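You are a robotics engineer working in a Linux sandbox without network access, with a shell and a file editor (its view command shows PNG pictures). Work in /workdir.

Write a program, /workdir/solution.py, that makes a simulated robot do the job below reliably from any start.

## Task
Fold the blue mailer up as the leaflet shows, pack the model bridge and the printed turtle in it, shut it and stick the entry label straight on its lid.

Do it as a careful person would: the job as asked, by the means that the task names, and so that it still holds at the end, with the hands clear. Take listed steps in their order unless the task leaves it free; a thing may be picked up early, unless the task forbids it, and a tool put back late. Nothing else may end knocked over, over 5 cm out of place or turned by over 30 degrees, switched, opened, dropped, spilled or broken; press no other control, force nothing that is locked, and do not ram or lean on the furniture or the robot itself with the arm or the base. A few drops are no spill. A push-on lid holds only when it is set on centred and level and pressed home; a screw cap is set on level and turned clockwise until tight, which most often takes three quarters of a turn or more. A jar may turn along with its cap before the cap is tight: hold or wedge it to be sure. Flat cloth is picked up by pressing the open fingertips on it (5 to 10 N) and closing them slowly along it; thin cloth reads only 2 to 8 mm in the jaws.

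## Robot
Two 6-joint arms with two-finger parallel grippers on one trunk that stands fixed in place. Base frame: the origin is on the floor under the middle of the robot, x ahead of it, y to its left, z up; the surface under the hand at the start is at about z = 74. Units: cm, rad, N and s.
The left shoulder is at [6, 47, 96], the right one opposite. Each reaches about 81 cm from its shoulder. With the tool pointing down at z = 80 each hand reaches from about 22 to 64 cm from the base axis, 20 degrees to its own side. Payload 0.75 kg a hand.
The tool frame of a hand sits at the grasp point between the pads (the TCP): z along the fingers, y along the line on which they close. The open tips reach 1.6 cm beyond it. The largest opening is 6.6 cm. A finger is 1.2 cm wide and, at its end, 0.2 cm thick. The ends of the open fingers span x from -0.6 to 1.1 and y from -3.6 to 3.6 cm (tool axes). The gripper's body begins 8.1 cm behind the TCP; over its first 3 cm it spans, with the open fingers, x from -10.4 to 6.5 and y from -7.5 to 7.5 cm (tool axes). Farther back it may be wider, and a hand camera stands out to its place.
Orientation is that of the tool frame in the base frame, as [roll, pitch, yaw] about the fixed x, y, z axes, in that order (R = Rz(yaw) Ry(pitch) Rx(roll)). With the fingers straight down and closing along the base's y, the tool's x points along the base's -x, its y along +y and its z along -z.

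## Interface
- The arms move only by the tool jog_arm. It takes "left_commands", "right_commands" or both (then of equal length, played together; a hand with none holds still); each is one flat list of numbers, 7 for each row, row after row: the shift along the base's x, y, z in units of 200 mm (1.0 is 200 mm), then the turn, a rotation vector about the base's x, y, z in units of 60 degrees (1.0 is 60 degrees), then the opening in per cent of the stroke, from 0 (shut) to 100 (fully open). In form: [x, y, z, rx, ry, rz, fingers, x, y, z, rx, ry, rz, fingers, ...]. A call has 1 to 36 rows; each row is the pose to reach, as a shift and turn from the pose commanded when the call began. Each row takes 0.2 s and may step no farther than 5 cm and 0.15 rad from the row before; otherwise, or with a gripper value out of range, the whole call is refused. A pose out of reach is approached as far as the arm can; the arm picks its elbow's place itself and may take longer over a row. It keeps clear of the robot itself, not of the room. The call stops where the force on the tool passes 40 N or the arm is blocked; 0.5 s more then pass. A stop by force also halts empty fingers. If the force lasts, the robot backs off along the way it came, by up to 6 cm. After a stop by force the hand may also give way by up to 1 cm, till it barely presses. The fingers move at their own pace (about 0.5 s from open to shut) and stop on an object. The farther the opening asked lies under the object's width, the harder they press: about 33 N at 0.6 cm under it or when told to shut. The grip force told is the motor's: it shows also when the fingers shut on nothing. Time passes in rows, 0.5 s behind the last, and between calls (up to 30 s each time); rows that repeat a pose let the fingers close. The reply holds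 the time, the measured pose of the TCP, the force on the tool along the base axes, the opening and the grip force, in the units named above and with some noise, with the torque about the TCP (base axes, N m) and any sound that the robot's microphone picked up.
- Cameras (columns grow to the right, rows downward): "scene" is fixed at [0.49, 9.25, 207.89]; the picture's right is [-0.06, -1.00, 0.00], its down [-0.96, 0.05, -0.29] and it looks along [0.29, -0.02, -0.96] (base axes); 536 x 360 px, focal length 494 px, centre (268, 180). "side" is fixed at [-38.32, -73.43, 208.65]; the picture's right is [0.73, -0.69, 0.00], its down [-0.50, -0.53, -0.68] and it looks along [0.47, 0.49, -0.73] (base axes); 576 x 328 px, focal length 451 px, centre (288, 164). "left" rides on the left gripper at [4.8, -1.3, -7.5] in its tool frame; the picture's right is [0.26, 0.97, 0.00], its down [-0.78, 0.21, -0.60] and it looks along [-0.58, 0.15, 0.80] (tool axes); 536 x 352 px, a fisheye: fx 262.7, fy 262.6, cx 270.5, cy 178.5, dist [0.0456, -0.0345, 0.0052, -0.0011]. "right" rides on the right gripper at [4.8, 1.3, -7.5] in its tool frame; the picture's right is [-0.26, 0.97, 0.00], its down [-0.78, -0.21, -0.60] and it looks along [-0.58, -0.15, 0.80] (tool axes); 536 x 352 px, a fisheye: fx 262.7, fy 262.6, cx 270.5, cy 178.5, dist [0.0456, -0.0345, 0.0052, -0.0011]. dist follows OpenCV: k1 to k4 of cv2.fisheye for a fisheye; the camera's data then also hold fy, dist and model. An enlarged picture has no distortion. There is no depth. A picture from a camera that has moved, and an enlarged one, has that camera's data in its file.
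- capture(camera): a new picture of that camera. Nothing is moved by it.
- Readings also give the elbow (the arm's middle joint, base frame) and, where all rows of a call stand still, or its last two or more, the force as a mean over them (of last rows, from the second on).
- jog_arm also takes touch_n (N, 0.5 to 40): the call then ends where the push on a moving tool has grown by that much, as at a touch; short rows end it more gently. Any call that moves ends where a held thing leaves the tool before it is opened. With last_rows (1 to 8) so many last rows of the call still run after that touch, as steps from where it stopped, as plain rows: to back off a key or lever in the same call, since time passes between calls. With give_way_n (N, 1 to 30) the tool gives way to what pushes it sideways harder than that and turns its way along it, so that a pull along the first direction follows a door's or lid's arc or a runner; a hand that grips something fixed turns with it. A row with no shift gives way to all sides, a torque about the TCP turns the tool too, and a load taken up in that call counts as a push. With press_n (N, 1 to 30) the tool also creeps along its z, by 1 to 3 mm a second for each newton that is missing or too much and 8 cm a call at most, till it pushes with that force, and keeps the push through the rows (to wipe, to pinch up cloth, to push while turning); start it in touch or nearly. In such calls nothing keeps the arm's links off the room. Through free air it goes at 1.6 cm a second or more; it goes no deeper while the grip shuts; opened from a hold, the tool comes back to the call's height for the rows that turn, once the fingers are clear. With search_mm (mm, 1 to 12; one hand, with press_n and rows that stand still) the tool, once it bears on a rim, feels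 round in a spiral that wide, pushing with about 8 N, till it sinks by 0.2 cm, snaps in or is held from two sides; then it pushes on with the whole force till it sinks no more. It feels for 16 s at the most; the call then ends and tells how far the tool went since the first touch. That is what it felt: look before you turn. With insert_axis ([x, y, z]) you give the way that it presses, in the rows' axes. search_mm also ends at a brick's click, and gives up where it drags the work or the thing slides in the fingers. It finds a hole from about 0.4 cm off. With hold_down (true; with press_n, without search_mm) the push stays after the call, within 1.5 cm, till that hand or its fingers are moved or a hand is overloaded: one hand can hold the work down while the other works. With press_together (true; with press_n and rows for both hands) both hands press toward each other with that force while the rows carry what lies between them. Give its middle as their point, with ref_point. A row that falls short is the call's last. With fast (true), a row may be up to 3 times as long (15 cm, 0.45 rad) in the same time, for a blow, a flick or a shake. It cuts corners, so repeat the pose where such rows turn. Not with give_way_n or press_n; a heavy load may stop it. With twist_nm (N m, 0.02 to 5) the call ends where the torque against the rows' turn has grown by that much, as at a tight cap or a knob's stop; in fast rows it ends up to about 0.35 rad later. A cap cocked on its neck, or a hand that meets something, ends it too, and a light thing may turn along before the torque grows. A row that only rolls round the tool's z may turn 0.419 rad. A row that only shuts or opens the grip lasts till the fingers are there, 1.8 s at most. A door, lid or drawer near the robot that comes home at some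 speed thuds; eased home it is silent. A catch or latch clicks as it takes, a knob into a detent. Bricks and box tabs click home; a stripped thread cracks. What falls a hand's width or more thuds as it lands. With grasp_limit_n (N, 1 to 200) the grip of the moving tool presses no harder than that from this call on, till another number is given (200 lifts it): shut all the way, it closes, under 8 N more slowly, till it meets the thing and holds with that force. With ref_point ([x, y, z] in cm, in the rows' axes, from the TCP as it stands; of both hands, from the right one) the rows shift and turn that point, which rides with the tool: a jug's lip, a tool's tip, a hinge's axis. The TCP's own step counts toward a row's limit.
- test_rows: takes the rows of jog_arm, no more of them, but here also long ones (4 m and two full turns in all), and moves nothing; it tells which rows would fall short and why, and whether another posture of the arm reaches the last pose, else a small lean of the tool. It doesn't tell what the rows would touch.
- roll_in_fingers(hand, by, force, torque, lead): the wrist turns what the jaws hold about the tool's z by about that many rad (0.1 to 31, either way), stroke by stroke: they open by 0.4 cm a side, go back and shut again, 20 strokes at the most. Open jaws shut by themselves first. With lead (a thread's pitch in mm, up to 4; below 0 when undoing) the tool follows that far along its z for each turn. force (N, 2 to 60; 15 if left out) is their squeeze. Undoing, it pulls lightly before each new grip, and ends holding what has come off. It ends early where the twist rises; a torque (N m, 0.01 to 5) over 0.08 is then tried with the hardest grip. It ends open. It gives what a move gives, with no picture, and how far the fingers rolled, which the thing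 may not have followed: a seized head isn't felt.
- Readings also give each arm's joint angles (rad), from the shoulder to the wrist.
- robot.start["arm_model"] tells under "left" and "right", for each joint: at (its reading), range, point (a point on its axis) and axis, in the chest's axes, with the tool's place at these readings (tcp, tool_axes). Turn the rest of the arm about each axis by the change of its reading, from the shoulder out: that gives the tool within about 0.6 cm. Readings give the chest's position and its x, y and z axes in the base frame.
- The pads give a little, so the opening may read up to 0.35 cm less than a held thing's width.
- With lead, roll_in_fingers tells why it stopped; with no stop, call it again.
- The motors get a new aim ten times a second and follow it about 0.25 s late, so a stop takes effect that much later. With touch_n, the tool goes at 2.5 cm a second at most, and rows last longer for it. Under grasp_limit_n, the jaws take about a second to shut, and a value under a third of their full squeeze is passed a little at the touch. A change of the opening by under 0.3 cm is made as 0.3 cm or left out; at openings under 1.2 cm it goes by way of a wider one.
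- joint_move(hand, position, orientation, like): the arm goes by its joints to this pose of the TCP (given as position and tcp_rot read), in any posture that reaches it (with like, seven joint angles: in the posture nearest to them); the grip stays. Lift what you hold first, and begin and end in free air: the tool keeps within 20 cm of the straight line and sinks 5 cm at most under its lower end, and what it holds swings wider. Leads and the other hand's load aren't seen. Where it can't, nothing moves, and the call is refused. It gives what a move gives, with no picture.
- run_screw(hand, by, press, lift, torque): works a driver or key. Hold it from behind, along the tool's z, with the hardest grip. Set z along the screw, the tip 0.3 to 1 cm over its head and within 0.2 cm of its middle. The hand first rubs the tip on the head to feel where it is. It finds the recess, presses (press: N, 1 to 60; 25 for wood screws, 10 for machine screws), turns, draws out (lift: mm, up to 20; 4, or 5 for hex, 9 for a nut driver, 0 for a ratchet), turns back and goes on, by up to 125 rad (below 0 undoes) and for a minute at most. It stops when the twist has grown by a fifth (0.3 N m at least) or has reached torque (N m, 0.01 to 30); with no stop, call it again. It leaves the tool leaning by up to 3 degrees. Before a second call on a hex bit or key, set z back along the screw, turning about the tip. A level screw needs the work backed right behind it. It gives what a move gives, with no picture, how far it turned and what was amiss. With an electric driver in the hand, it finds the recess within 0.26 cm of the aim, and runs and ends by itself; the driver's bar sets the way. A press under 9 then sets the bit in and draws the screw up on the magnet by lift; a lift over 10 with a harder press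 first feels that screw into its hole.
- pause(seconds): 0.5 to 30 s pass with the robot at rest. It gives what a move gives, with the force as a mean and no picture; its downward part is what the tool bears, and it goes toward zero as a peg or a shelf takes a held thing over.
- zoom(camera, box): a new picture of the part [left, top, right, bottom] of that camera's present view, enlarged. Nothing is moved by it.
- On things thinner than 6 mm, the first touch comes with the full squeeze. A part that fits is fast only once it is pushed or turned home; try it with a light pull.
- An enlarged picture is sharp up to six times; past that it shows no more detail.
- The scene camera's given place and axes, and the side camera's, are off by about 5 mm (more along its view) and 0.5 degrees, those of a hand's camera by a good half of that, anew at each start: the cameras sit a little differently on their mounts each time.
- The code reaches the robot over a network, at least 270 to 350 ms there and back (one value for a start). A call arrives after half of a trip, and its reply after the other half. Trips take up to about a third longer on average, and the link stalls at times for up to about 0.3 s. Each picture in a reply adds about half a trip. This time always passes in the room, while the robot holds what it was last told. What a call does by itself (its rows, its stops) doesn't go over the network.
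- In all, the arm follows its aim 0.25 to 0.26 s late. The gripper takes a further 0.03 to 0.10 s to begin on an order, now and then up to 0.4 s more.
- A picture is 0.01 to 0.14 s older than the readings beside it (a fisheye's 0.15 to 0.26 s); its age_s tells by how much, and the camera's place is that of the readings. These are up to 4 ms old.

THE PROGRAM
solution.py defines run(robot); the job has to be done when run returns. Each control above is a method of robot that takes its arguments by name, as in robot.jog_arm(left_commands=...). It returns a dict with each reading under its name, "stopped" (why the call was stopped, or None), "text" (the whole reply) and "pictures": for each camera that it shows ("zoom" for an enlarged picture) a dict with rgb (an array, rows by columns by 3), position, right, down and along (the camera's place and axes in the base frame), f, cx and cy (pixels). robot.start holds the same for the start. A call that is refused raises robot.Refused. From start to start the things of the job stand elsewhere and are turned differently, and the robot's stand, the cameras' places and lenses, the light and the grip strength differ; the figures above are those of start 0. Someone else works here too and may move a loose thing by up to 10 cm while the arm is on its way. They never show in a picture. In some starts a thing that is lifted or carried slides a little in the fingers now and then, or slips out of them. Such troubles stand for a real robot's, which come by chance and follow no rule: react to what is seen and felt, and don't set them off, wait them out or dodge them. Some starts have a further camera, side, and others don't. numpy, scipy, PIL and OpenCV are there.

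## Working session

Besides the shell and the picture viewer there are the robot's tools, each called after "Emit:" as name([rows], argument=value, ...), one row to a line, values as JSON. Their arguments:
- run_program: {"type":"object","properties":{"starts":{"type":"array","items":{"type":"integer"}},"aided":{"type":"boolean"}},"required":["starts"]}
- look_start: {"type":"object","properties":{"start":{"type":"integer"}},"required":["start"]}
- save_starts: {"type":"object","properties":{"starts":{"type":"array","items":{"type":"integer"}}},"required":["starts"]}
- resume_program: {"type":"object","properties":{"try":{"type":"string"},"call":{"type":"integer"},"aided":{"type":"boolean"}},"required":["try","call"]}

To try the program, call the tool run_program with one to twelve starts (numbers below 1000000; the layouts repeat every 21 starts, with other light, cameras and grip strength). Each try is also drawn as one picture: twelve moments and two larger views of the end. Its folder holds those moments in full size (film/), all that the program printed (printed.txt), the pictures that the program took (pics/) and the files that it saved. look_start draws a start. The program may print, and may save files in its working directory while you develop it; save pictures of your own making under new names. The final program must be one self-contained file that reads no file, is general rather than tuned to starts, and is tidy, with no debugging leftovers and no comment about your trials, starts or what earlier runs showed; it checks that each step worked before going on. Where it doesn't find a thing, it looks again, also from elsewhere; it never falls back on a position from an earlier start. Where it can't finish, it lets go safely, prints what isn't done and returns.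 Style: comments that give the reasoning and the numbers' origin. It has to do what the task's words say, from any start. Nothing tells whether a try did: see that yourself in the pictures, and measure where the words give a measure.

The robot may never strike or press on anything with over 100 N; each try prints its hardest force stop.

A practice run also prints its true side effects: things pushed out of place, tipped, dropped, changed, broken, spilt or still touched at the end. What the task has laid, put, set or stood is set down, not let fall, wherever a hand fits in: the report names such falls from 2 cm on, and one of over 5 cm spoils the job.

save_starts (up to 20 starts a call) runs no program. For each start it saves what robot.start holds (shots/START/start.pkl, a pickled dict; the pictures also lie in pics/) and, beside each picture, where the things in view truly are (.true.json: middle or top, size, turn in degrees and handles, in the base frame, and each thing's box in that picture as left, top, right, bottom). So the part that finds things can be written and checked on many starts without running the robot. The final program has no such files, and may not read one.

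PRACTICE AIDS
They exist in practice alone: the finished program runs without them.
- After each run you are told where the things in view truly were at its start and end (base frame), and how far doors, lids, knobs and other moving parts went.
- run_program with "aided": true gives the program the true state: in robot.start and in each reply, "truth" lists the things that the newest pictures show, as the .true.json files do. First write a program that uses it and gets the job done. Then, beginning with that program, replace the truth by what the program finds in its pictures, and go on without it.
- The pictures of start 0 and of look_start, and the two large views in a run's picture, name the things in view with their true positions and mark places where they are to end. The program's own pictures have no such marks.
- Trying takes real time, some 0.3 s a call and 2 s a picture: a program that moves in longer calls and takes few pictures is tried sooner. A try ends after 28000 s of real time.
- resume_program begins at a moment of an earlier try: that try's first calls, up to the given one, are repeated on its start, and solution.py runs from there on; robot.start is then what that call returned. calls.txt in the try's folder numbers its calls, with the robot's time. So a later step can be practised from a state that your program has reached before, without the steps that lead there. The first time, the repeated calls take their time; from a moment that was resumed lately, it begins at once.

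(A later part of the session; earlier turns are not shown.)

```bash
cd /workdir && cat src/20_mailer.py src/40_fold.py
```

```text
# ---------------------------------------------------------------- the mailer
# Mailer frame: u to the right, v toward the lid, z up, origin under the middle of the
# floor. All sizes were measured on enlarged pictures of the flat blank.

CARD = 0.28                               # thickness; the creases lie at half of it
HALF_U, HALF_V, WALL = 8.83, 4.65, 5.7    # floor's half sizes, height of the walls
EAR_U, EAR_END = 8.49, 12.7
TOP_U, INNER_U, INNER_END = 14.53, 15.2, 20.7
LID_V, TUCK_V, TUCK_END = 10.35, 19.3, 24.45
WING_U, WING_END = 7.73, 12.5


def both_halves(half):
    return half + [(-u, v) for u, v in half[::-1]]


def list_panels():
    """Name: parent, direction from the crease to the free end, crease's place, outline."""
    panels = {
        "floor": (None, 0, 0, both_halves([(HALF_U, -HALF_V), (HALF_U, HALF_V)])),
        "front wall": ("floor", -90, HALF_V, both_halves([(EAR_U, -LID_V), (EAR_U, -HALF_V)])),
        "back wall": ("floor", 90, HALF_V, both_halves([(EAR_U, HALF_V), (EAR_U, LID_V)])),
        "lid": ("back wall", 90, LID_V, both_halves([(WING_U, LID_V), (WING_U, TUCK_V)])),
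        "tuck flap": ("lid", 90, TUCK_V, both_halves([(7.25, TUCK_V), (7.25, 22.45), (6.98, 23.45),
                                                     (6.25, 24.18), (5.25, TUCK_END)]))}
    ear = [(EAR_U, 5.0), (EAR_END, 5.0), (EAR_END, 8.55), (10.3, 10.05), (EAR_U, 10.1)]
    for hand, s in SIDE.items():
        for name, parent, crease, outline in (
                ("front ear", "front wall", EAR_U, [(u, -v) for u, v in ear[::-1]]),
                ("back ear", "back wall", EAR_U, ear),
                ("outer wall", "floor", HALF_U, [(HALF_U, -4.75), (TOP_U, -4.75), (TOP_U, 4.75), (HALF_U, 4.75)]),
                ("wall top", hand + " outer wall", TOP_U,
                 [(TOP_U, -4.35), (INNER_U, -4.35), (INNER_U, 4.35), (TOP_U, 4.35)]),
                ("inner wall", hand + " wall top", INNER_U,
                 [(INNER_U, -4.33), (INNER_END, -4.05), (INNER_END, 4.05), (INNER_U, 4.33)]),
                ("lid wing", "lid", WING_U, [(WING_U, 10.6), (8.6, 10.8), (10, 11.6), (11.4, 12.9),
                                             (WING_END, 14.4), (WING_END, 17.0), (WING_U, 18.65)])):
            panels[f"{hand} {name}"] = (parent, 90 - 90 * s, crease, [(s * u, v) for u, v in outline[::s]])
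    return panels


PANELS = list_panels()


class Mailer:
    """Where the mailer lies and how far each crease is folded (degrees)."""

    def __init__(self, frame, folds=None):
        self.frame = frame
        self.folds = {**dict.fromkeys(PANELS, 0.0), **(folds or {})}

    def folded(self, folds):
        return Mailer(self.frame, {**self.folds, **folds})

    def panel(self, name):
        """Takes points of the flat blank to where this panel has them, in the mailer frame."""
        parent, direction, crease, _ = PANELS[name]
        if parent is None:
            return Frame()
        R = rz(direction) @ ry(-self.folds[name]) @ rz(-direction)
        pivot = rz(direction) @ (crease, 0, CARD / 2)
        return self.panel(parent) @ Frame(pivot - R @ pivot, R)

    def corners(self, name, z=CARD / 2):
        """A panel's outline in the base frame."""
        return (self.frame @ self.panel(name))([(u, v, z) for u, v in PANELS[name][3]])

    def slabs(self):
        return [np.r_[self.corners(name, 0), self.corners(name, CARD)] for name in PANELS]


# ---------------------------------------------------------------- folding
# A fold is a list of moves in the mailer frame for a working and a holding hand. All
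# poses are written for the right hand at the right end, and mirrored for the left hand.
# A crease keeps 0.57 of its fold beyond the first 10 degrees, and 0.65 if it is held
# there for a while. So what has to stand by itself is folded to about 150 degrees.

U, V = np.array([1.0, 0, 0]), np.array([0, 1.0, 0])
DWELL = 45                                # rows (9 s) in which a crease takes all the set it will


class Move:
    """Poses for the working hand, the holding hand or both, with options for Rig.move."""

    def __init__(self, work=(), hold=(), **options):
        self.work, self.hold = ([p] if isinstance(p, Pose) else list(p) for p in (work, hold))
        self.options = options

    def paths(self, worker):
        return {hand: [p if hand == "right" else p.mirrored() for p in poses]
                for hand, poses in ((worker, self.work), (OTHER[worker], self.hold)) if poses}


def outside(folds, panel, u, v):
    """A point of a panel's outer face and the face's normal, with the creases at `folds`."""
    place = Mailer(Frame(), folds).panel(panel)
    return place((u, v, 0)), -place.R[:, 2]


def against(point, normal, R, depth, force):
    """Shut fingers that bear on a face with their flank, `depth` behind their ends."""
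    half_sizes = np.array([0.6 + 0.4 * depth, 0.2 + 0.44 * depth])
    middle = point + normal * (half_sizes @ np.abs(normal @ R[:, :2]))
    return Pose(middle + depth * R[:, 2], R, force=-force * normal)


def lift_edge(crease, end, v, hold):
    """Crease a flap that lies flat, so that its edge stays about 2 cm off the table.

    No finger gets under the card. So one pushes the edge toward the crease, three times
    as hard as the crease resists, and takes it up by friction. A fresh crease resists
    most at 13 degrees, and a third less once it has given.
    """
    def edge(angle, out=0.0, push=0.0):
        turn, moment = ry(-angle), np.interp(angle, [0, 16, 26], [0, 22, 12]) * bool(push)
        return Pose(turn @ U * (end - crease + out) + (crease, v, 0.1), axes(-90, 5, -9), 3.5, U,
                    turn @ (-push, 0, moment / (end - crease)))

    return [Move(edge(0, 0.9).raised(2.2)),
            Move([edge(0, 0.9), edge(0).pushing((-2, 0, -3))], step=0.5),
            Move([edge(0).pushing((-10, 0, -4))] + [edge(a, 0, min(10 + a / 2, 18)) for a in range(4, 43, 4)],
                 hold.pushing(hold.force - 10 * U), step=0.55, rest=DWELL // 3),
            Move([edge(30, -0.2, 8), edge(22), edge(20, 2.3)], hold)]


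def lift_wing():
    hold = Pose((4, 15.7, 0.6), axes(0, 30), 2, force=-25 * UP)
    first, *rest = lift_edge(WING_U, WING_END, 15.7, hold)
    return [Move(first.work, hold.raised(2)), Move(hold=[hold.raised(0), hold], step=0.5), *rest,
            Move(hold=hold.raised(2))]


def raise_back_wall():
    """Grip the lid by its wing and swing the back wall over, with the lid leaning back.

    The lid has to be bent back to pass the holding hand, and that also keeps it out of the
    way later. First the whole blank is tipped up about the front wall, which creases that.
    """
    def grip(back=0, lid=0, tip=0, wing=None, u=8.9, gap=0.0, push=0.0):
        wing = np.interp(tip + back + lid, [0, 40, 90], [45, 30, 5]) if wing is None else wing
        place = (Frame((0, -HALF_V, 0), rx(tip)) @ Frame((0, HALF_V, 0))
                 @ Mailer(Frame(), {"back wall": back, "lid": lid, "right lid wing": wing}).panel("right lid wing"))
        return Pose(place((u, 15.2 + 0.27 * (u - 8.9), CARD / 2)), place.R @ axes(-90, -15, -90), gap,
                    force=rx(back) @ (0, -3 * bool(push), push))

    def under(wing, u):
        return Pose(grip(wing=wing, u=u).p - 0.15 * UP, grip(wing=48).R, 3.0, U)

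    front = Pose((0, -6.4, 0.5), axes(-90, 5), 3)
    floor = Pose((0, -2.6, 0.5), axes(0, 0, 12))
    return [Move(under(4, 14.2).raised(2.5), front.raised(2)),
            Move([under(4, 14.2), under(6, 11.0), under(28, 10.6), under(46, 10.6), under(46, 8.9)],
                 [front, front.pushing(-25 * UP)], step=0.7),
            Move(grip(), step=0.4, rest=3),
            Move([grip(tip=a) for a in range(5, 51, 5)], front.pushing(-32 * UP), step=1.5),
            Move([grip(tip=a) for a in range(45, 19, -5)], step=2),
            Move([grip(20, tip=10), grip(25)], [front.raised(4), floor.raised(4)], swing=True),
            Move(hold=[floor, floor.pushing(-28 * UP)], step=0.7),
            Move([grip(a, push=3) for a in range(40, 81, 10)]
                 + [grip(80, -a, push=12) for a in range(15, 91, 15)]),
            Move([grip(a, lid, push=f) for a, lid, f in ((85, -70, 9), (95, -55, 9), (110, -55, 9), (125, -65, 10),
                                                         (140, -80, 14), (152, -92, 22), (165, -102, 24))], rest=DWELL),
            Move([grip(140, -80), grip(120, -68)]),
            Move([grip(106, -60), grip(106, -60, wing=20)]),
            Move([grip(106, -60, wing=20, gap=6)]), Move([grip(106, -60, wing=20, u=15, gap=6)]),
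            Move(hold=floor.raised(3))]


def raise_front_wall():
    """Get a finger under the creased front wall and push it over as far as its ears let it.

    Both hands work at the holder's end, since it finds no room between the two walls.
    """
    def push(angle, force=0.0, reach=4.5):
        point, normal = outside({"front wall": angle}, "front wall", -6.7, -HALF_V - reach)
        R = axes(0, np.interp(angle, [20, 90], [25, 36]), np.interp(angle, [40, 90], [22, 14]))
        return Pose(point, R, 2.6, -V, -force * normal)

    hold = Pose((10, 2.2, 0.5), ry(36) @ axes(-50))
    return [Move(push(3, reach=6.5).raised(4), hold.raised(3)),
            Move(push(3, reach=6.5), [hold, hold.pushing(-28 * UP)], step=0.8),
            Move([push(8, reach=4.7)] + [push(a, min(a / 4, 4 + a / 20)) for a in range(20, 141, 10)], step=0.8, rest=DWELL),
            Move([push(a) for a in range(125, 70, -15)] + [push(70).raised(4)]),
            Move(hold=hold.backed(4), step=2)]


FRONT_GRIP = Pose((2.5, -HALF_V, 3.4), axes(0, 42), force=-22 * UP)


def grip_front_wall():
    """The best hold on the box: it also keeps the front wall upright."""
    above = FRONT_GRIP.opened(4).shifted(-0.5 * V)
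    return [Move(Pose((15, -4, 9), axes(0, 30)), above.raised(5)),
            Move(hold=[above, FRONT_GRIP.opened(0)], rest=3, grasp_limit_n=200),
            Move(hold=FRONT_GRIP)]


def release_front_wall():
    return [Move(), Move(hold=[FRONT_GRIP.opened(4), FRONT_GRIP.opened(4).raised(5)], step=1.5)]


def pinch_over(crease, inward, reach, last, rest):
    """Push a flap round an upright crease until it nearly lies on its panel.

    From 40 degrees on, the other finger stays behind that panel and backs it.
    """
    def push(angle, force=0.0):
        along, normal = cosd(angle) * U + sind(angle) * inward, sind(angle) * U - cosd(angle) * inward
        R = axes(0, np.interp(angle, [0, 120], [34, 28]))
        point = reach * along + CARD / 2 * normal + U * np.clip(2 * sind(angle), 0, 1) + R[:, 2]
        point -= 0.65 * np.clip(3 * cosd(angle), 0, 1) * inward
        return Pose(crease + point, R, (0.65 + point @ inward) * (angle > 40), inward,
                    -force * normal * [1, angle < 90, 1])

    start = push(-20).shifted(0.6 * U)
    return [Move(start.shifted(3.5 * U)),
            Move([start] + [push(a, 4) for a in (*range(0, 121, 20), 135, 148, last)], step=0.8, rest=rest),
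            Move([push(a) for a in (140, 115, 90, 70)] + [push(70).shifted((2, 0, 6))], step=1.5)]


def fold_front_ear():
    return pinch_over((EAR_U, -HALF_V, 3.1), V, 3.1, 160, DWELL // 5)


def fold_back_ear():
    """Push the back ear round, low down, so that its soft wall leans little.

    The wall's fold has bent this ear back by 40 degrees, under the lid's wing.
    """
    def push(angle, force=0.0):
        point, normal = outside({"back wall": 90, "right back ear": angle}, "right back ear", EAR_U + 3.1, 6.2)
        R = rx(np.interp(angle, [0, 145], [0, 28])) @ ry(np.interp(angle, [0, 120], [44, 5])) @ axes(-90)
        return against(point, normal, R, 0.4, force)

    behind = Pose((10.6, 10, 1.5), push(0).R)
    return [Move(behind.shifted(4.5 * U)),
            Move([behind] + [push(a, 4) for a in (*range(0, 121, 20), 135, 155)], step=0.8, rest=DWELL // 2),
            Move([push(a) for a in (140, 115, 90, 70)] + [push(70).shifted((4, 1, 3))], step=1.5)]


def lift_side():
    return lift_edge(TOP_U, INNER_END, -2.6, FRONT_GRIP)


def side_point(outer, roll, u):
    """On the inner wall; its own crease gives way first, the wall top's only round the ears."""
    top = np.interp(roll, [0, 110, 180], [0, 15, 90])
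    folds = {"right outer wall": outer, "right wall top": top, "right inner wall": roll - top}
    return outside(folds, "right inner wall", u, np.interp(roll, [40, 120], [0, 1.7]))


def raise_side():
    """Get a finger under the creased side flap and stand the outer wall up."""
    def push(outer, roll, force=0.0, u=19.4):
        point, normal = side_point(outer, roll, u)
        return Pose(point, axes(-90, 5, -np.interp(outer + roll, [60, 130], [26, 15])), 3.5, U, -force * normal)

    return [Move(push(0, 4, u=22.5).raised(3)),
            Move([push(0, 4, u=22.5), push(0, 6, u=19.8), push(0, 30, 3)] + [push(a, 38, 3) for a in range(10, 91, 10)]),
            Move([push(a, 30) for a in (75, 60, 45, 35)] + [push(35, 30).raised(6)], step=1.5)]


SIDE_GRIP = Pose((8.5, 1.7, 3.0), axes(-90, -3))


def roll_side():
    """Roll the inner wall over the ears with one finger, while the other backs the outer wall."""
    def push(outer, roll, force=0.0):
        point, normal = side_point(outer, roll, 18.8)
        back = np.interp(roll, [30, 60, 90, 150], [12, 10.5, 9.6, 9.0]) if outer == 90 else point[0] + 5
        R = axes(-90, np.interp(roll, [120, 180], [5, -2]), -np.interp(outer + roll, [90, 150, 230, 265], [25, 12, 10, 0]))
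        return Pose(point + normal * np.interp(outer + roll, [90, 140], [0.4, 0.1]), R, back - point[0], -U,
                    -force * normal * [roll < 90, 0, 1])

    return [Move(push(30, 25).raised(7)),
            Move([push(30, 25)] + [push(a, 30, 3) for a in (45, 60, 75, 90)]),
            Move([push(90, a, 5) for a in range(45, 181, 15)], step=0.5),
            Move(SIDE_GRIP, rest=4, grasp_limit_n=8)]


def lock_side():
    """Press the ridge of the rolled wall, which the other hand holds lightly, until its tab clicks."""
    ridge = Pose((-8.4, -3.2, 6.1), rz(-75) @ ry(49) @ axes(78))
    away = ridge.shifted((8, -3, 5))
    return [Move(),
            Move(hold=[away, ridge.raised(1)], swing=True, step=2, rest=2, free=True),
            Move(hold=[ridge.raised(0.4), ridge.pushing(-16 * UP), ridge.pushing(-34 * UP)], rest=4),
            Move(hold=away, step=2),
            Move([SIDE_GRIP.opened(4), SIDE_GRIP.opened(4).shifted((0, -2, 6))], grasp_limit_n=200)]


def on_lid(panel, u, v, tilt, gap=0.0, lid=0.0, tuck=0.0):
    """Fingers on either face of the lid or its tuck flap."""
    place = Mailer(Frame(), {"back wall": 90, "lid": lid, "tuck flap": tuck}).panel(panel)
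    return Pose(place((u, v, CARD / 2)), place.R @ rx(-90) @ axes(0, tilt), gap)


def on_tuck(gap=0.0, lid=0.0, tuck=0.0):
    return on_lid("tuck flap", 1.5, 20.8, 36, gap, lid, tuck)


def raise_lid(lid):
    """Fetch the lid, which leans back, from the side, and fold it so far forward that it stays upright."""
    def astride(angle, gap, u=5.5):
        level = on_lid("lid", u, 17, 90, gap, angle)
        return Pose(level.p, rz(3) @ ry(-8) @ level.R, gap)

    return [Move(astride(lid + 6, OPEN, 14.5)),
            Move([astride(lid + 6, OPEN)] + [astride(a, 2.4) for a in np.linspace(lid + 14, 40, 6)], rest=DWELL // 3),
            Move([astride(20, 2.4), astride(2, OPEN), astride(2, OPEN, 14.5)], step=1.5)]


def grip_tuck(lid):
    """Hold the lid upright, and the box down, by the tuck flap."""
    return [Move(hold=on_tuck(OPEN, lid).backed(6.5)),
            Move(hold=[on_tuck(OPEN, lid), on_tuck(1.5, lid), on_tuck(0, lid)], rest=3, grasp_limit_n=200),
            Move(hold=on_tuck().pushing(-16 * UP))]


def release_tuck():
    return [Move(), Move(hold=on_tuck(OPEN), rest=2), Move(hold=on_tuck(OPEN).backed(7), step=1.5)]


def fold_wing():
    return pinch_over((WING_U, HALF_V, 11.4), -V, 3.4, 156, DWELL)


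def hold_corner():
    """The front corner is the one place on the rim that none of the lid's flaps passes."""
    corner = Pose((8.35, -4.2, 6.1), rz(-10) @ ry(46) @ axes(-48))
    return [Move(hold=corner.raised(1.5)), Move(hold=[corner.raised(0.3), corner.pushing(-20 * UP)], step=0.6)]


def crease_tuck():
    """Turn the tuck flap over in the grip, and bring the lid forward.

    A fresh crease is too stiff to be pushed over: the lid would give way instead.
    """
    def grip(lid, tuck, gap=0.0):
        return on_lid("tuck flap", 2.5, 20.8, 10, gap, lid, tuck)

    steps = [(-10, 25), (-20, 50), (-30, 75), (-35, 105), (-15, 85), (5, 65), (25, 55), (12, 55)]
    return [Move(), Move([on_tuck(2.5), grip(0, 0, 2.5), grip(0, 0)], rest=3),
            Move([grip(*step) for step in steps]),
            Move([grip(12, 55, 3), grip(12, 55, 3).backed(6)])]


def shut_lid(u=2.5, tilt=15):
    """Pinch the tuck flap under the lid, one finger on each, and lead it in behind the front wall.

    It only passes that wall at 106 degrees or more. It must not be folded much further,
    for its spring is what keeps the lid shut.
    """
    def pinch(lid, tuck, reach):
        folds = {"back wall": 90, "lid": lid, "tuck flap": tuck}
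        on_flap = outside(folds, "tuck flap", u, TUCK_V + reach)[0]
        span = outside(folds, "lid", u, TUCK_V - 2.5)[0] - on_flap
        R = rx(max(-15, np.degrees(np.arctan2(span[2], span[1])))) @ axes(0, tilt)
        return Pose(on_flap, R, np.linalg.norm(span), -V, -lid / 20 * UP)

    down = Pose((u - 1.5, -3.3, 6.1), axes(0, tilt))
    return [Move(pinch(-5, 45, 3.5).raised(2)),
            Move([pinch(10, 55, 3.5), pinch(28, 62, 3.5), pinch(40, 75, 3.5), pinch(44, 95, 3.2), pinch(46, 116, 2.8)]),
            Move([pinch(56, 116, 2.8), pinch(66, 114, 2.6)], step=0.5),
            Move([Pose((u, -3.4, 8.1), down.R, 5), Pose((u, -3.9, 6.3), down.R, 3.6, force=-8 * UP)], step=0.5),
            Move([down.raised(1.5).opened(3.6), down.raised(1.5), down, down.pushing(-20 * UP)], rest=DWELL),
            Move(down.raised(5))]
```

```bash
cd /workdir && cat src/60_job.py dev/dev.py dev/e.py mk.sh last.sh dev/dry.py
```

```text
# ---------------------------------------------------------------- the job

class Bench:
    """The hands at work on the mailer, among the other things on the table."""

    def __init__(self, robot):
        self.robot = robot
        self.rig = Rig(robot)
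        self.mailer = None
        self.things = {}                  # name: corners of what the hands and the mailer keep clear of
        self.table_edge = 0.0             # x of the table's near edge

    def room(self):
        return Shape([PLATFORM, *self.things.values()])

    def travel(self, goals):
        """Take hands through free air to poses in the base frame."""
        shapes = [self.room()] + ([Shape(self.mailer.slabs())] if self.mailer else [])
        for leg in Traffic(self.rig, shapes).legs(goals):
            if not self.rig.move(leg, step=2.5, swing=True, rest=1, free=True):
                raise Trouble("a hand was stopped on its way")
        for _ in range(4):
            if all(np.linalg.norm(self.rig[hand].pose.p - goal.p) < 0.4 for hand, goal in goals.items()):
                break
            self.rig.move(goals, rest=1, free=True)

    def perform(self, worker, moves):
        frame = self.mailer.frame
        if moves[0].paths(worker):
            self.travel({hand: poses[0].placed(frame) for hand, poses in moves[0].paths(worker).items()})
        for move in moves[1:]:
            self.rig.move(move.paths(worker), frame, **move.options)

    def fits(self, worker, moves, frame, room):
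        """Whether the hands reach all of a fold, clear of the room, with the mailer at `frame`."""
        for move in moves:
            for hand, poses in move.paths(worker).items():
                for pose in poses[::-2] + poses[:1]:
                    try:
                        q = self.rig[hand].angles_for(pose.placed(frame))
                    except OutOfReach:
                        return False
                    if clearance(self.rig[hand], q, pose.gap, room) < 0.8:
                        return False
        return True

    def drag(self, points, goal):
        """Press the fingertips of both hands on two points of the card and slide it to `goal`."""
        start = self.mailer.frame
        turn = wrap(goal.yaw - start.yaw)
        frames = [Frame(start.p + t * (goal.p - start.p), rz(start.yaw + t * turn))
                  for t in np.linspace(0, 1, int(abs(turn) / 10) + 2)]
        tracks = {hand: [Pose(frame((*points[hand], 0.5)), axes(-90 * SIDE[hand], 20), 1.0) for frame in frames]
                  for hand in HANDS}
        self.travel({hand: track[0].raised(2) for hand, track in tracks.items()})
        self.rig.move({hand: [track[0], track[0].pushing(-14 * UP)] for hand, track in tracks.items()})
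        pulls = {hand: [pose.pushing(6 * unit(b.p - a.p + 1e-3 * UP) - 14 * UP)
                        for a, b in zip(track, track[1:]) for pose in (a, b)] for hand, track in tracks.items()}
        self.rig.move(pulls, rest=1)
        self.rig.move({hand: track[-1].raised(2) for hand, track in tracks.items()})


    def slide(self, hand, goal):
        """Move the standing box by its front wall."""
        self.perform(OTHER[hand], grip_front_wall()[:2])
        grip = Move(FRONT_GRIP.pushing(-2 * UP)).paths(hand)[hand][0]
        self.rig.move({hand: grip.placed(goal)}, rest=2)
        self.mailer = Mailer(goal, self.mailer.folds)
        self.perform(OTHER[hand], release_front_wall())

    def pack(self, toy, width, place, lean):
        """Take a toy across its width and set it down at `place` in the box."""
        rig, arm = self.rig, self.rig["left"]
        for turn in sorted((0, 180), key=lambda turn: abs(wrap(toy.yaw + turn - 150))):
            grip = Pose((0, 0, 0.45), rz(turn) @ lean, width + 2.2)
            try:
                arm.angles_for(grip.placed(toy))
            except OutOfReach:
                continue
            break
        take, put = grip.placed(toy), grip.placed(self.mailer.frame @ place @ Frame(CARD * UP, rz(turn)))
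        self.travel({"left": take.raised(3)})
        rig.move({"left": take}, rest=1)
        rig.move({"left": take.opened(0)}, rest=4, grasp_limit_n=20)
        rig.move({"left": take.opened(0).raised(2)})
        arm.laden = True
        self.travel({"left": put.opened(0).raised(7.5)})
        arm.laden = False
        rig.move({"left": put.opened(0)}, rest=2)
        rig.move({"left": put.opened(arm.read_gap + 0.8)}, rest=2)
        rig.move({"left": put.opened(arm.gap).raised(8)}, grasp_limit_n=200)

import pickle, base64, zlib, time
from PIL import Image
np.set_printoptions(suppress=True,precision=2,linewidth=200)
def _proj(c,P):
    d=np.asarray(P,float)-c['position']; x=d@c['right']; y=d@c['down']; z=d@c['along']
    return np.stack([c['cx']+c['f']*x/z,c['cy']+c['f']*y/z],-1)
LOG=open('log.txt','w',buffering=1)
def log(*a): print(*a,file=LOG)
class Dev:
    def __init__(s,rig):
        s.rig=rig; s.r=rig.robot; s.n=0; s.T={}; s.cams=dict(s.r.start.get('pictures',{}))
        for c in('scene','side'):
            if c not in s.cams:
                try: s.cams[c]=s.r.capture(camera=c)['pictures'][c]
                except Exception: pass
    def truth(s,tag='',cams=('scene',)):
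        seen={}
        for c in cams:
            for t in s.r.capture(camera=c).get('truth',[]): s.T[t['name']]=t; seen[t['name']]=t
        if 'blue mailer' not in s.T: return
        m=s.T['blue mailer']
        log('  T',tag,m['centre'],m['yaw'],'tilt',m['tilt'],' '.join(''.join(w[0] for w in n.split()[2:])+'=%.0f'%t['now'] for n,t in sorted(seen.items()) if 'now' in t and abs(t['now'])>.5))
        return Frame([*m['centre'][:2],74],rz(m['yaw']))
    def ang(s,n): return s.T['blue mailer '+n]['now']
    def go(s,F,quiet=False,left=None,right=None,**kw):
        P={h:p for h,p in(('left',left),('right',right)) if p is not None}
        ok=s.rig.move(P,F,**kw)
        if s.rig.heard.strip(): log('  !!',s.rig.heard); s.rig.heard=''
        if not quiet: log(' | '.join('%s %s err %s F %s g%.1f'%(h[0],np.round(F.inv()(s.rig[h].target.p),1),F.R.T@(s.rig[h].pose.p-s.rig[h].target.p),np.round(F.R.T@s.rig[h].force).astype(int),s.rig[h].read_gap) for h in P))
    def look(s,P,size=30,cams=('side',)):
        for cn in cams:
            if cn in HANDS: im=s.r.capture(camera=cn)['pictures'][cn]['rgb']
            elif cn not in s.cams: continue
            else:
                c=s.cams[cn]; u,v=_proj(c,P); hw=size/2*c['f']/((P-c['position'])@c['along'])
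                im=s.r.zoom(camera=cn,box=[int(u-hw),int(v-hw*.67),int(u+hw),int(v+hw*.67)])['pictures']['zoom']['rgb']
            Image.fromarray(im).save('v%02d_%s.png'%(s.n,cn)); s.n+=1


class Counter:
    def __init__(s,robot,n=0): s._r=robot; s.n=n
    def __getattr__(s,k):
        f=getattr(s._r,k)
        if k in('start','Refused') or not callable(f): return f
        def g(**kw):
            s.n+=1; return f(**kw)
        return g
class _P(pickle.Pickler):
    def persistent_id(s,o):
        if isinstance(o,Counter): return 'robot'
        if isinstance(o,type) and globals().get(o.__name__) is o and o.__module__==Counter.__module__: return o.__name__
def mark(name,robot,obj):
    with open('state_%s.pkl'%name,'wb') as f: f.write(b'%d\n'%robot.n); _P(f).dump(obj)
    log('== mark',name,robot.n)
def restore(robot):
    import io
    f=io.BytesIO(zlib.decompress(base64.b64decode(RESUME))); robot.n=int(f.readline())
    u=pickle.Unpickler(f); u.persistent_load=lambda k: robot if k=='robot' else globals()[k]
    return u.load()

OFFS={19:([0.13,-0.41,0.42,0.52,-0.65,-3.08],[1.08,-0.47,0.73,-1.9,-1.93,-0.78]),10:([0.35,-0.58,0.94,0.65,-2.26,-1.62],[1.45,-1.21,1.58,-1.25,-3.9,2.96]),12:([0.24,-0.38,0.49,-0.49,-0.65,-0.35],[0.31,-0.37,0.78,-0.42,-1.57,-2.01])}
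def tipzoom(d,h,finger=0,hw=45):
    rig=d.rig; robot=d.r
    c=robot.capture(camera=h)['pictures'][h]
    dd=rig[h].tool_read(TIP+np.array([0,finger*rig[h].gap/2,0]))-c['position']; x,y,z=dd@c['right'],dd@c['down'],dd@c['along']; u,v=c['cx']+c['f']*x/z,c['cy']+c['f']*y/z
    Image.fromarray(robot.zoom(camera=h,box=[int(u-hw),int(v-hw*.66),int(u+hw),int(v+hw*.66)])['pictures']['zoom']['rgb']).save('v%02d.png'%d.n); d.n+=1
def lean(inward,back,side):
    """closing axis along `inward` (azimuth), fingers leaning `back` toward inward and `side` to the left of it"""
    return rz(inward)@ry(-back)@rx(side)@POINT_DOWN
DRY=globals().get('DRY',False); SHOTS=[]
def show(rig,F,folds,pic=False,lim=.3):
    """dry run only: list hand-card contacts for the assumed folds"""
    if not DRY: return
    M=mailer_hulls(Mailer(F,folds)); H={h:arm_hulls(rig[h],rig[h].goal,rig[h].gap) for h in HANDS}
    print('  show',list(folds.values())[:3],*[(h[0],nearest(H[h],M,lim)) for h in HANDS])
    if pic: SHOTS.append(draw(F,[(M,(60,100,230)),(H['left'],(230,60,60)),(H['right'],(40,180,60))],px=260))
def aim(azimuth, tilt, roll=0.0): return rz(azimuth) @ ry(-tilt) @ POINT_DOWN @ rz(roll)
def mir(P): return P.mirrored() if isinstance(P,Pose) else [p.mirrored() for p in P]
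def W(**k):
    names={''.join(w[0] for w in n.split()):n for n in PANELS}; names['lid']='lid'
    return {names[a]:v for a,v in k.items()}
def far(d,F,tag='',at=(0,12,8),quiet=False):
    """truth for lid parts: zoom on them"""
    c=d.cams['scene']; u,v=_proj(c,F(at)); seen={}
    for t in d.r.zoom(camera='scene',box=[int(u-45),int(v-30),int(u+45),int(v+30)]).get('truth',[]): d.T[t['name']]=t; seen[t['name']]=t
    m=d.T['blue mailer']
    if not quiet: log('  Z',tag,m['centre'],m['yaw'],m['tilt'],' '.join(''.join(w[0] for w in n.split()[2:])+'=%.0f'%t['now'] for n,t in sorted(seen.items()) if 'now' in t and abs(t['now'])>1.5))

def watch(job):
    """log every move; look by truth"""
    d=Dev(job.rig); d.at=(0,0,3); d.every=(); d.i=0; d.job=job
    def see(tag='',ats=None):
        F=job.mailer.frame
        for at in ats or [d.at]: far(d,F,tag,at=at,quiet=bool(ats))
        if DRY: return
        m=d.T['blue mailer']; job.mailer=Mailer(Frame([*m['centre'][:2],74],rz(m['yaw'])),{**job.mailer.folds,**{n[12:]:t['now'] for n,t in d.T.items() if 'now' in t}})
        if ats: log('  S',tag,m['centre'],m['yaw'],m['tilt'],' '.join(''.join(w[0] for w in n.split())+'=%.0f'%a for n,a in sorted(job.mailer.folds.items()) if abs(a)>1.5))
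    d.see=see; d.all=lambda tag='': see(tag,[(0,14,10),(10,0,3),(-10,0,3)])
    old=Rig.move
    def move(s,paths,frame=None,**k):
        ok=old(s,paths,frame,**k)
        if s.heard.strip(): log('  !!',d.i+1,s.heard[:200]); s.heard=''
        if frame is not None:
            d.i+=1
            if d.i in d.every:
                F=frame
                log(' | '.join('%s %s err %s F %s g%.1f'%(h[0],np.round(F.inv()(s[h].target.p),1),np.round(F.R.T@(s[h].pose.p-s[h].target.p),1),np.round(F.R.T@s[h].force).astype(int),s[h].read_gap) for h in paths)); far(d,F,d.i,at=d.at)
        return ok
    Rig.move=move
    def do(name,worker,moves,at=(0,0,3),every=(),**after):
        d.at,d.every,d.i=at,every,0; job.perform(worker,moves); d.all(name)
        if DRY: job.mailer=job.mailer.folded(W(**after))
        mark(name,job.robot,job)
    d.do=do
    return d
Arm.laden=False
def run(robot):
    robot=Counter(robot); job=restore(robot)
    d=watch(job); d.all(); A=lambda n: job.mailer.folds[n]
    names='roll2 packed gl rw lw tuck shut'.split(); todo=names[names.index(FROM)+1:]
    if 'packed' in todo:
        job.slide('right',Frame((35,0,74),rz(-90))); job.travel({h:parked(h) for h in HANDS}); d.truth(); d.all()
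        toy=lambda n: Frame([*d.T[n]['centre'][:2],74],rz(d.T[n]['yaw']))
        job.pack(toy('printed turtle'),4.2,Frame((3.9,.3,0),rz(-90)),axes(0,0,12))
        job.pack(toy('model bridge'),2.6,Frame((-2.7,.1,0),rz(180)),axes(0,0,0))
        job.travel({'left':parked('left')}); d.all(); d.look(job.mailer.frame.p,25,('scene',)); mark('packed',robot,job)
    L=(0,5,12)
    if abs(job.mailer.frame.p[1])>3: return
    if 'gl' in todo: d.do('c1','left',hold_corner(),L); d.do('up','left',raise_lid(A('lid')),L,(1,),lid=0); d.do('gl','right',grip_tuck(A('lid')),L)
    if 'rw' in todo: d.do('rw','right',fold_wing()+release_tuck()[1:],(6,4,11),(1,),rlw=94)
    if 'lw' in todo:
        d.do('gr','left',grip_tuck(A('lid')),L)
        d.do('lw','left',fold_wing(),(-6,4,11),(1,),llw=94)
    if 'tuck' in todo:
        if min(A('left lid wing'),A('right lid wing'))<80: return
        d.do('corner','right',hold_corner(),L,(1,))
        d.do('tuck','right',crease_tuck(),L,lid=12,tf=55); d.look(job.mailer.frame((0,0,8)),35)
    d.do('shut','right',shut_lid(),(0,-2,7),(1,2,3,4)); d.look(job.mailer.frame((0,0,5)),35)
    job.travel({h:parked(h) for h in HANDS}); d.all(); mark('closed',robot,job)
#!/usr/bin/env python3
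import sys,glob,zlib,base64,os
os.chdir('/workdir')
exp=sys.argv[1] if len(sys.argv)>1 else 'dev/e.py'
s=''.join(open(f).read() for f in sorted(glob.glob('src/*.py')))
if exp!='final':
    res=name=None
    if len(sys.argv)>2:
        run,name=sys.argv[2].split(':'); d=sorted(glob.glob('runs/%s*'%run))[-1]; b=open('%s/state_%s.pkl'%(d,name),'rb').read()
        res=base64.b64encode(zlib.compress(b)).decode(); print('resume',d,'call',int(b.split(b'\n')[0]))
    s+=open('dev/dev.py').read()+'RESUME=%r\nFROM=%r\n'%(res,name)+open(exp).read()
compile(s,'solution.py','exec'); open('solution.py','w').write(s)
#!/bin/bash
# last.sh cols scale : log + montage of the v*.png of the newest run
D=$(ls -d /workdir/runs/* | tail -1); echo $D; sed -E "s/ (lbe|rbe|lfe|rfe|liw|riw|low|row|lwt|rwt|fw|bw)=(8[5-9]|9[0-5])\\b/${Q:+}$([ -z "$Q" ] && echo "&")/g" $D/log.txt
rm -f /tmp/a.png; F=$(find $D -maxdepth 1 -name 'v*.png' | sort); [ -n "$F" ] && python3 /workdir/mont.py /tmp/a.png ${1:-3} ${2:-1} $F
# dry.py START [x y yaw]: run solution.py with a perfect robot; report reach faults, hand-hand and hand-table clearances
import sys,pickle,runpy,os,numpy as np
sys.path.insert(0,'/workdir/dev')
import util
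os.makedirs('/tmp/dry',exist_ok=True); os.chdir('/tmp/dry')
st=int(sys.argv[1]); G={'__name__':'sol','DRY':True}; exec(compile(open('/workdir/solution.py').read(),'/workdir/solution.py','exec'),G); exec(open('/workdir/dev/clear.py').read(),G)
S=pickle.load(open(f'/workdir/shots/{st}/start.pkl','rb')); T=list(util.truth(st).values())
T=[t for t in T if 'now' not in t]
if len(sys.argv)>2:
    m=[t for t in T if t['name']=='blue mailer'][0]; m['centre'][:2]=map(float,sys.argv[2:4]); m['yaw']=float(sys.argv[4])
class R:
    start=S
    class Refused(Exception): pass
    def __getattr__(s,k): return lambda **kw: {**S,'truth':T,'pictures':{**S['pictures'],'zoom':S['pictures']['scene']}}
def take(self,reply):
    for a in self.arms.values(): a.q=a.goal.copy(); a.read_gap=a.gap
G['Rig'].take=take
_plan=G['Arm'].plan; _move=G['Rig'].move; rows={}; total=[0]
def plan(self,*a,**k):
    r=_plan(self,*a,**k); rows[self.hand]=r; return r
PLAT={'platform':G['hull'](G['_box']((-20,18.2),(-70,70),(60,80.5)))}
def move(self,*a,**k):
    rows.clear(); r=_move(self,*a,**k); n=max(map(len,rows.values())); bad={}; total[0]+=n*.2+.9
    for i in sorted({*range(0,n,2),n-1}):
        H={h:G['arm_hulls'](arm,*((lambda x:(x[2],x[1]))(rows[h][min(i,len(rows[h])-1)]) if h in rows else (arm.goal,arm.gap))) for h,arm in self.arms.items()}
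        L=G['nearest'](H['left'],H['right'],1.2)+[(round(float(v[2][:,2].min()-74),1),h+' '+p,'table') for h in H for p,v in H[h].items() if 'fing' not in p and v[2][:,2].min()<75.2]+[x for h in H for x in G['nearest'](H[h],PLAT,1.5)]
        for d,a_,b in L: bad[a_,b]=min(bad.get((a_,b),(9,0)),(d,i))
    if bad:
        f=sys._getframe(1)
        while f.f_code.co_name!='run' and f.f_back: f=f.f_back
        print('line',f.f_lineno,open('/workdir/solution.py').read().split('\n')[f.f_lineno-1].strip()[:32],'|',', '.join('%s/%s %.1f@%d/%d'%(*k_,*v,n) for k_,v in sorted(bad.items(),key=lambda x:x[1])[:3]))
    return r
G['Arm'].plan=plan; G['Rig'].move=move
try: G['run'](R()); print('dry ok %.0f s'%total[0])
except Exception as e:
    import traceback; print(''.join(traceback.format_tb(e.__traceback__)[1:3])[:700],repr(e)); sys.exit(1)
finally:
    if G.get('SHOTS'):
        from PIL import Image
        I=G['SHOTS']; I+=[I[0]*0]*(len(I)%2); Image.fromarray(np.vstack([np.hstack(I[i:i+2]) for i in range(0,len(I),2)])).save('/tmp/a.png')
```

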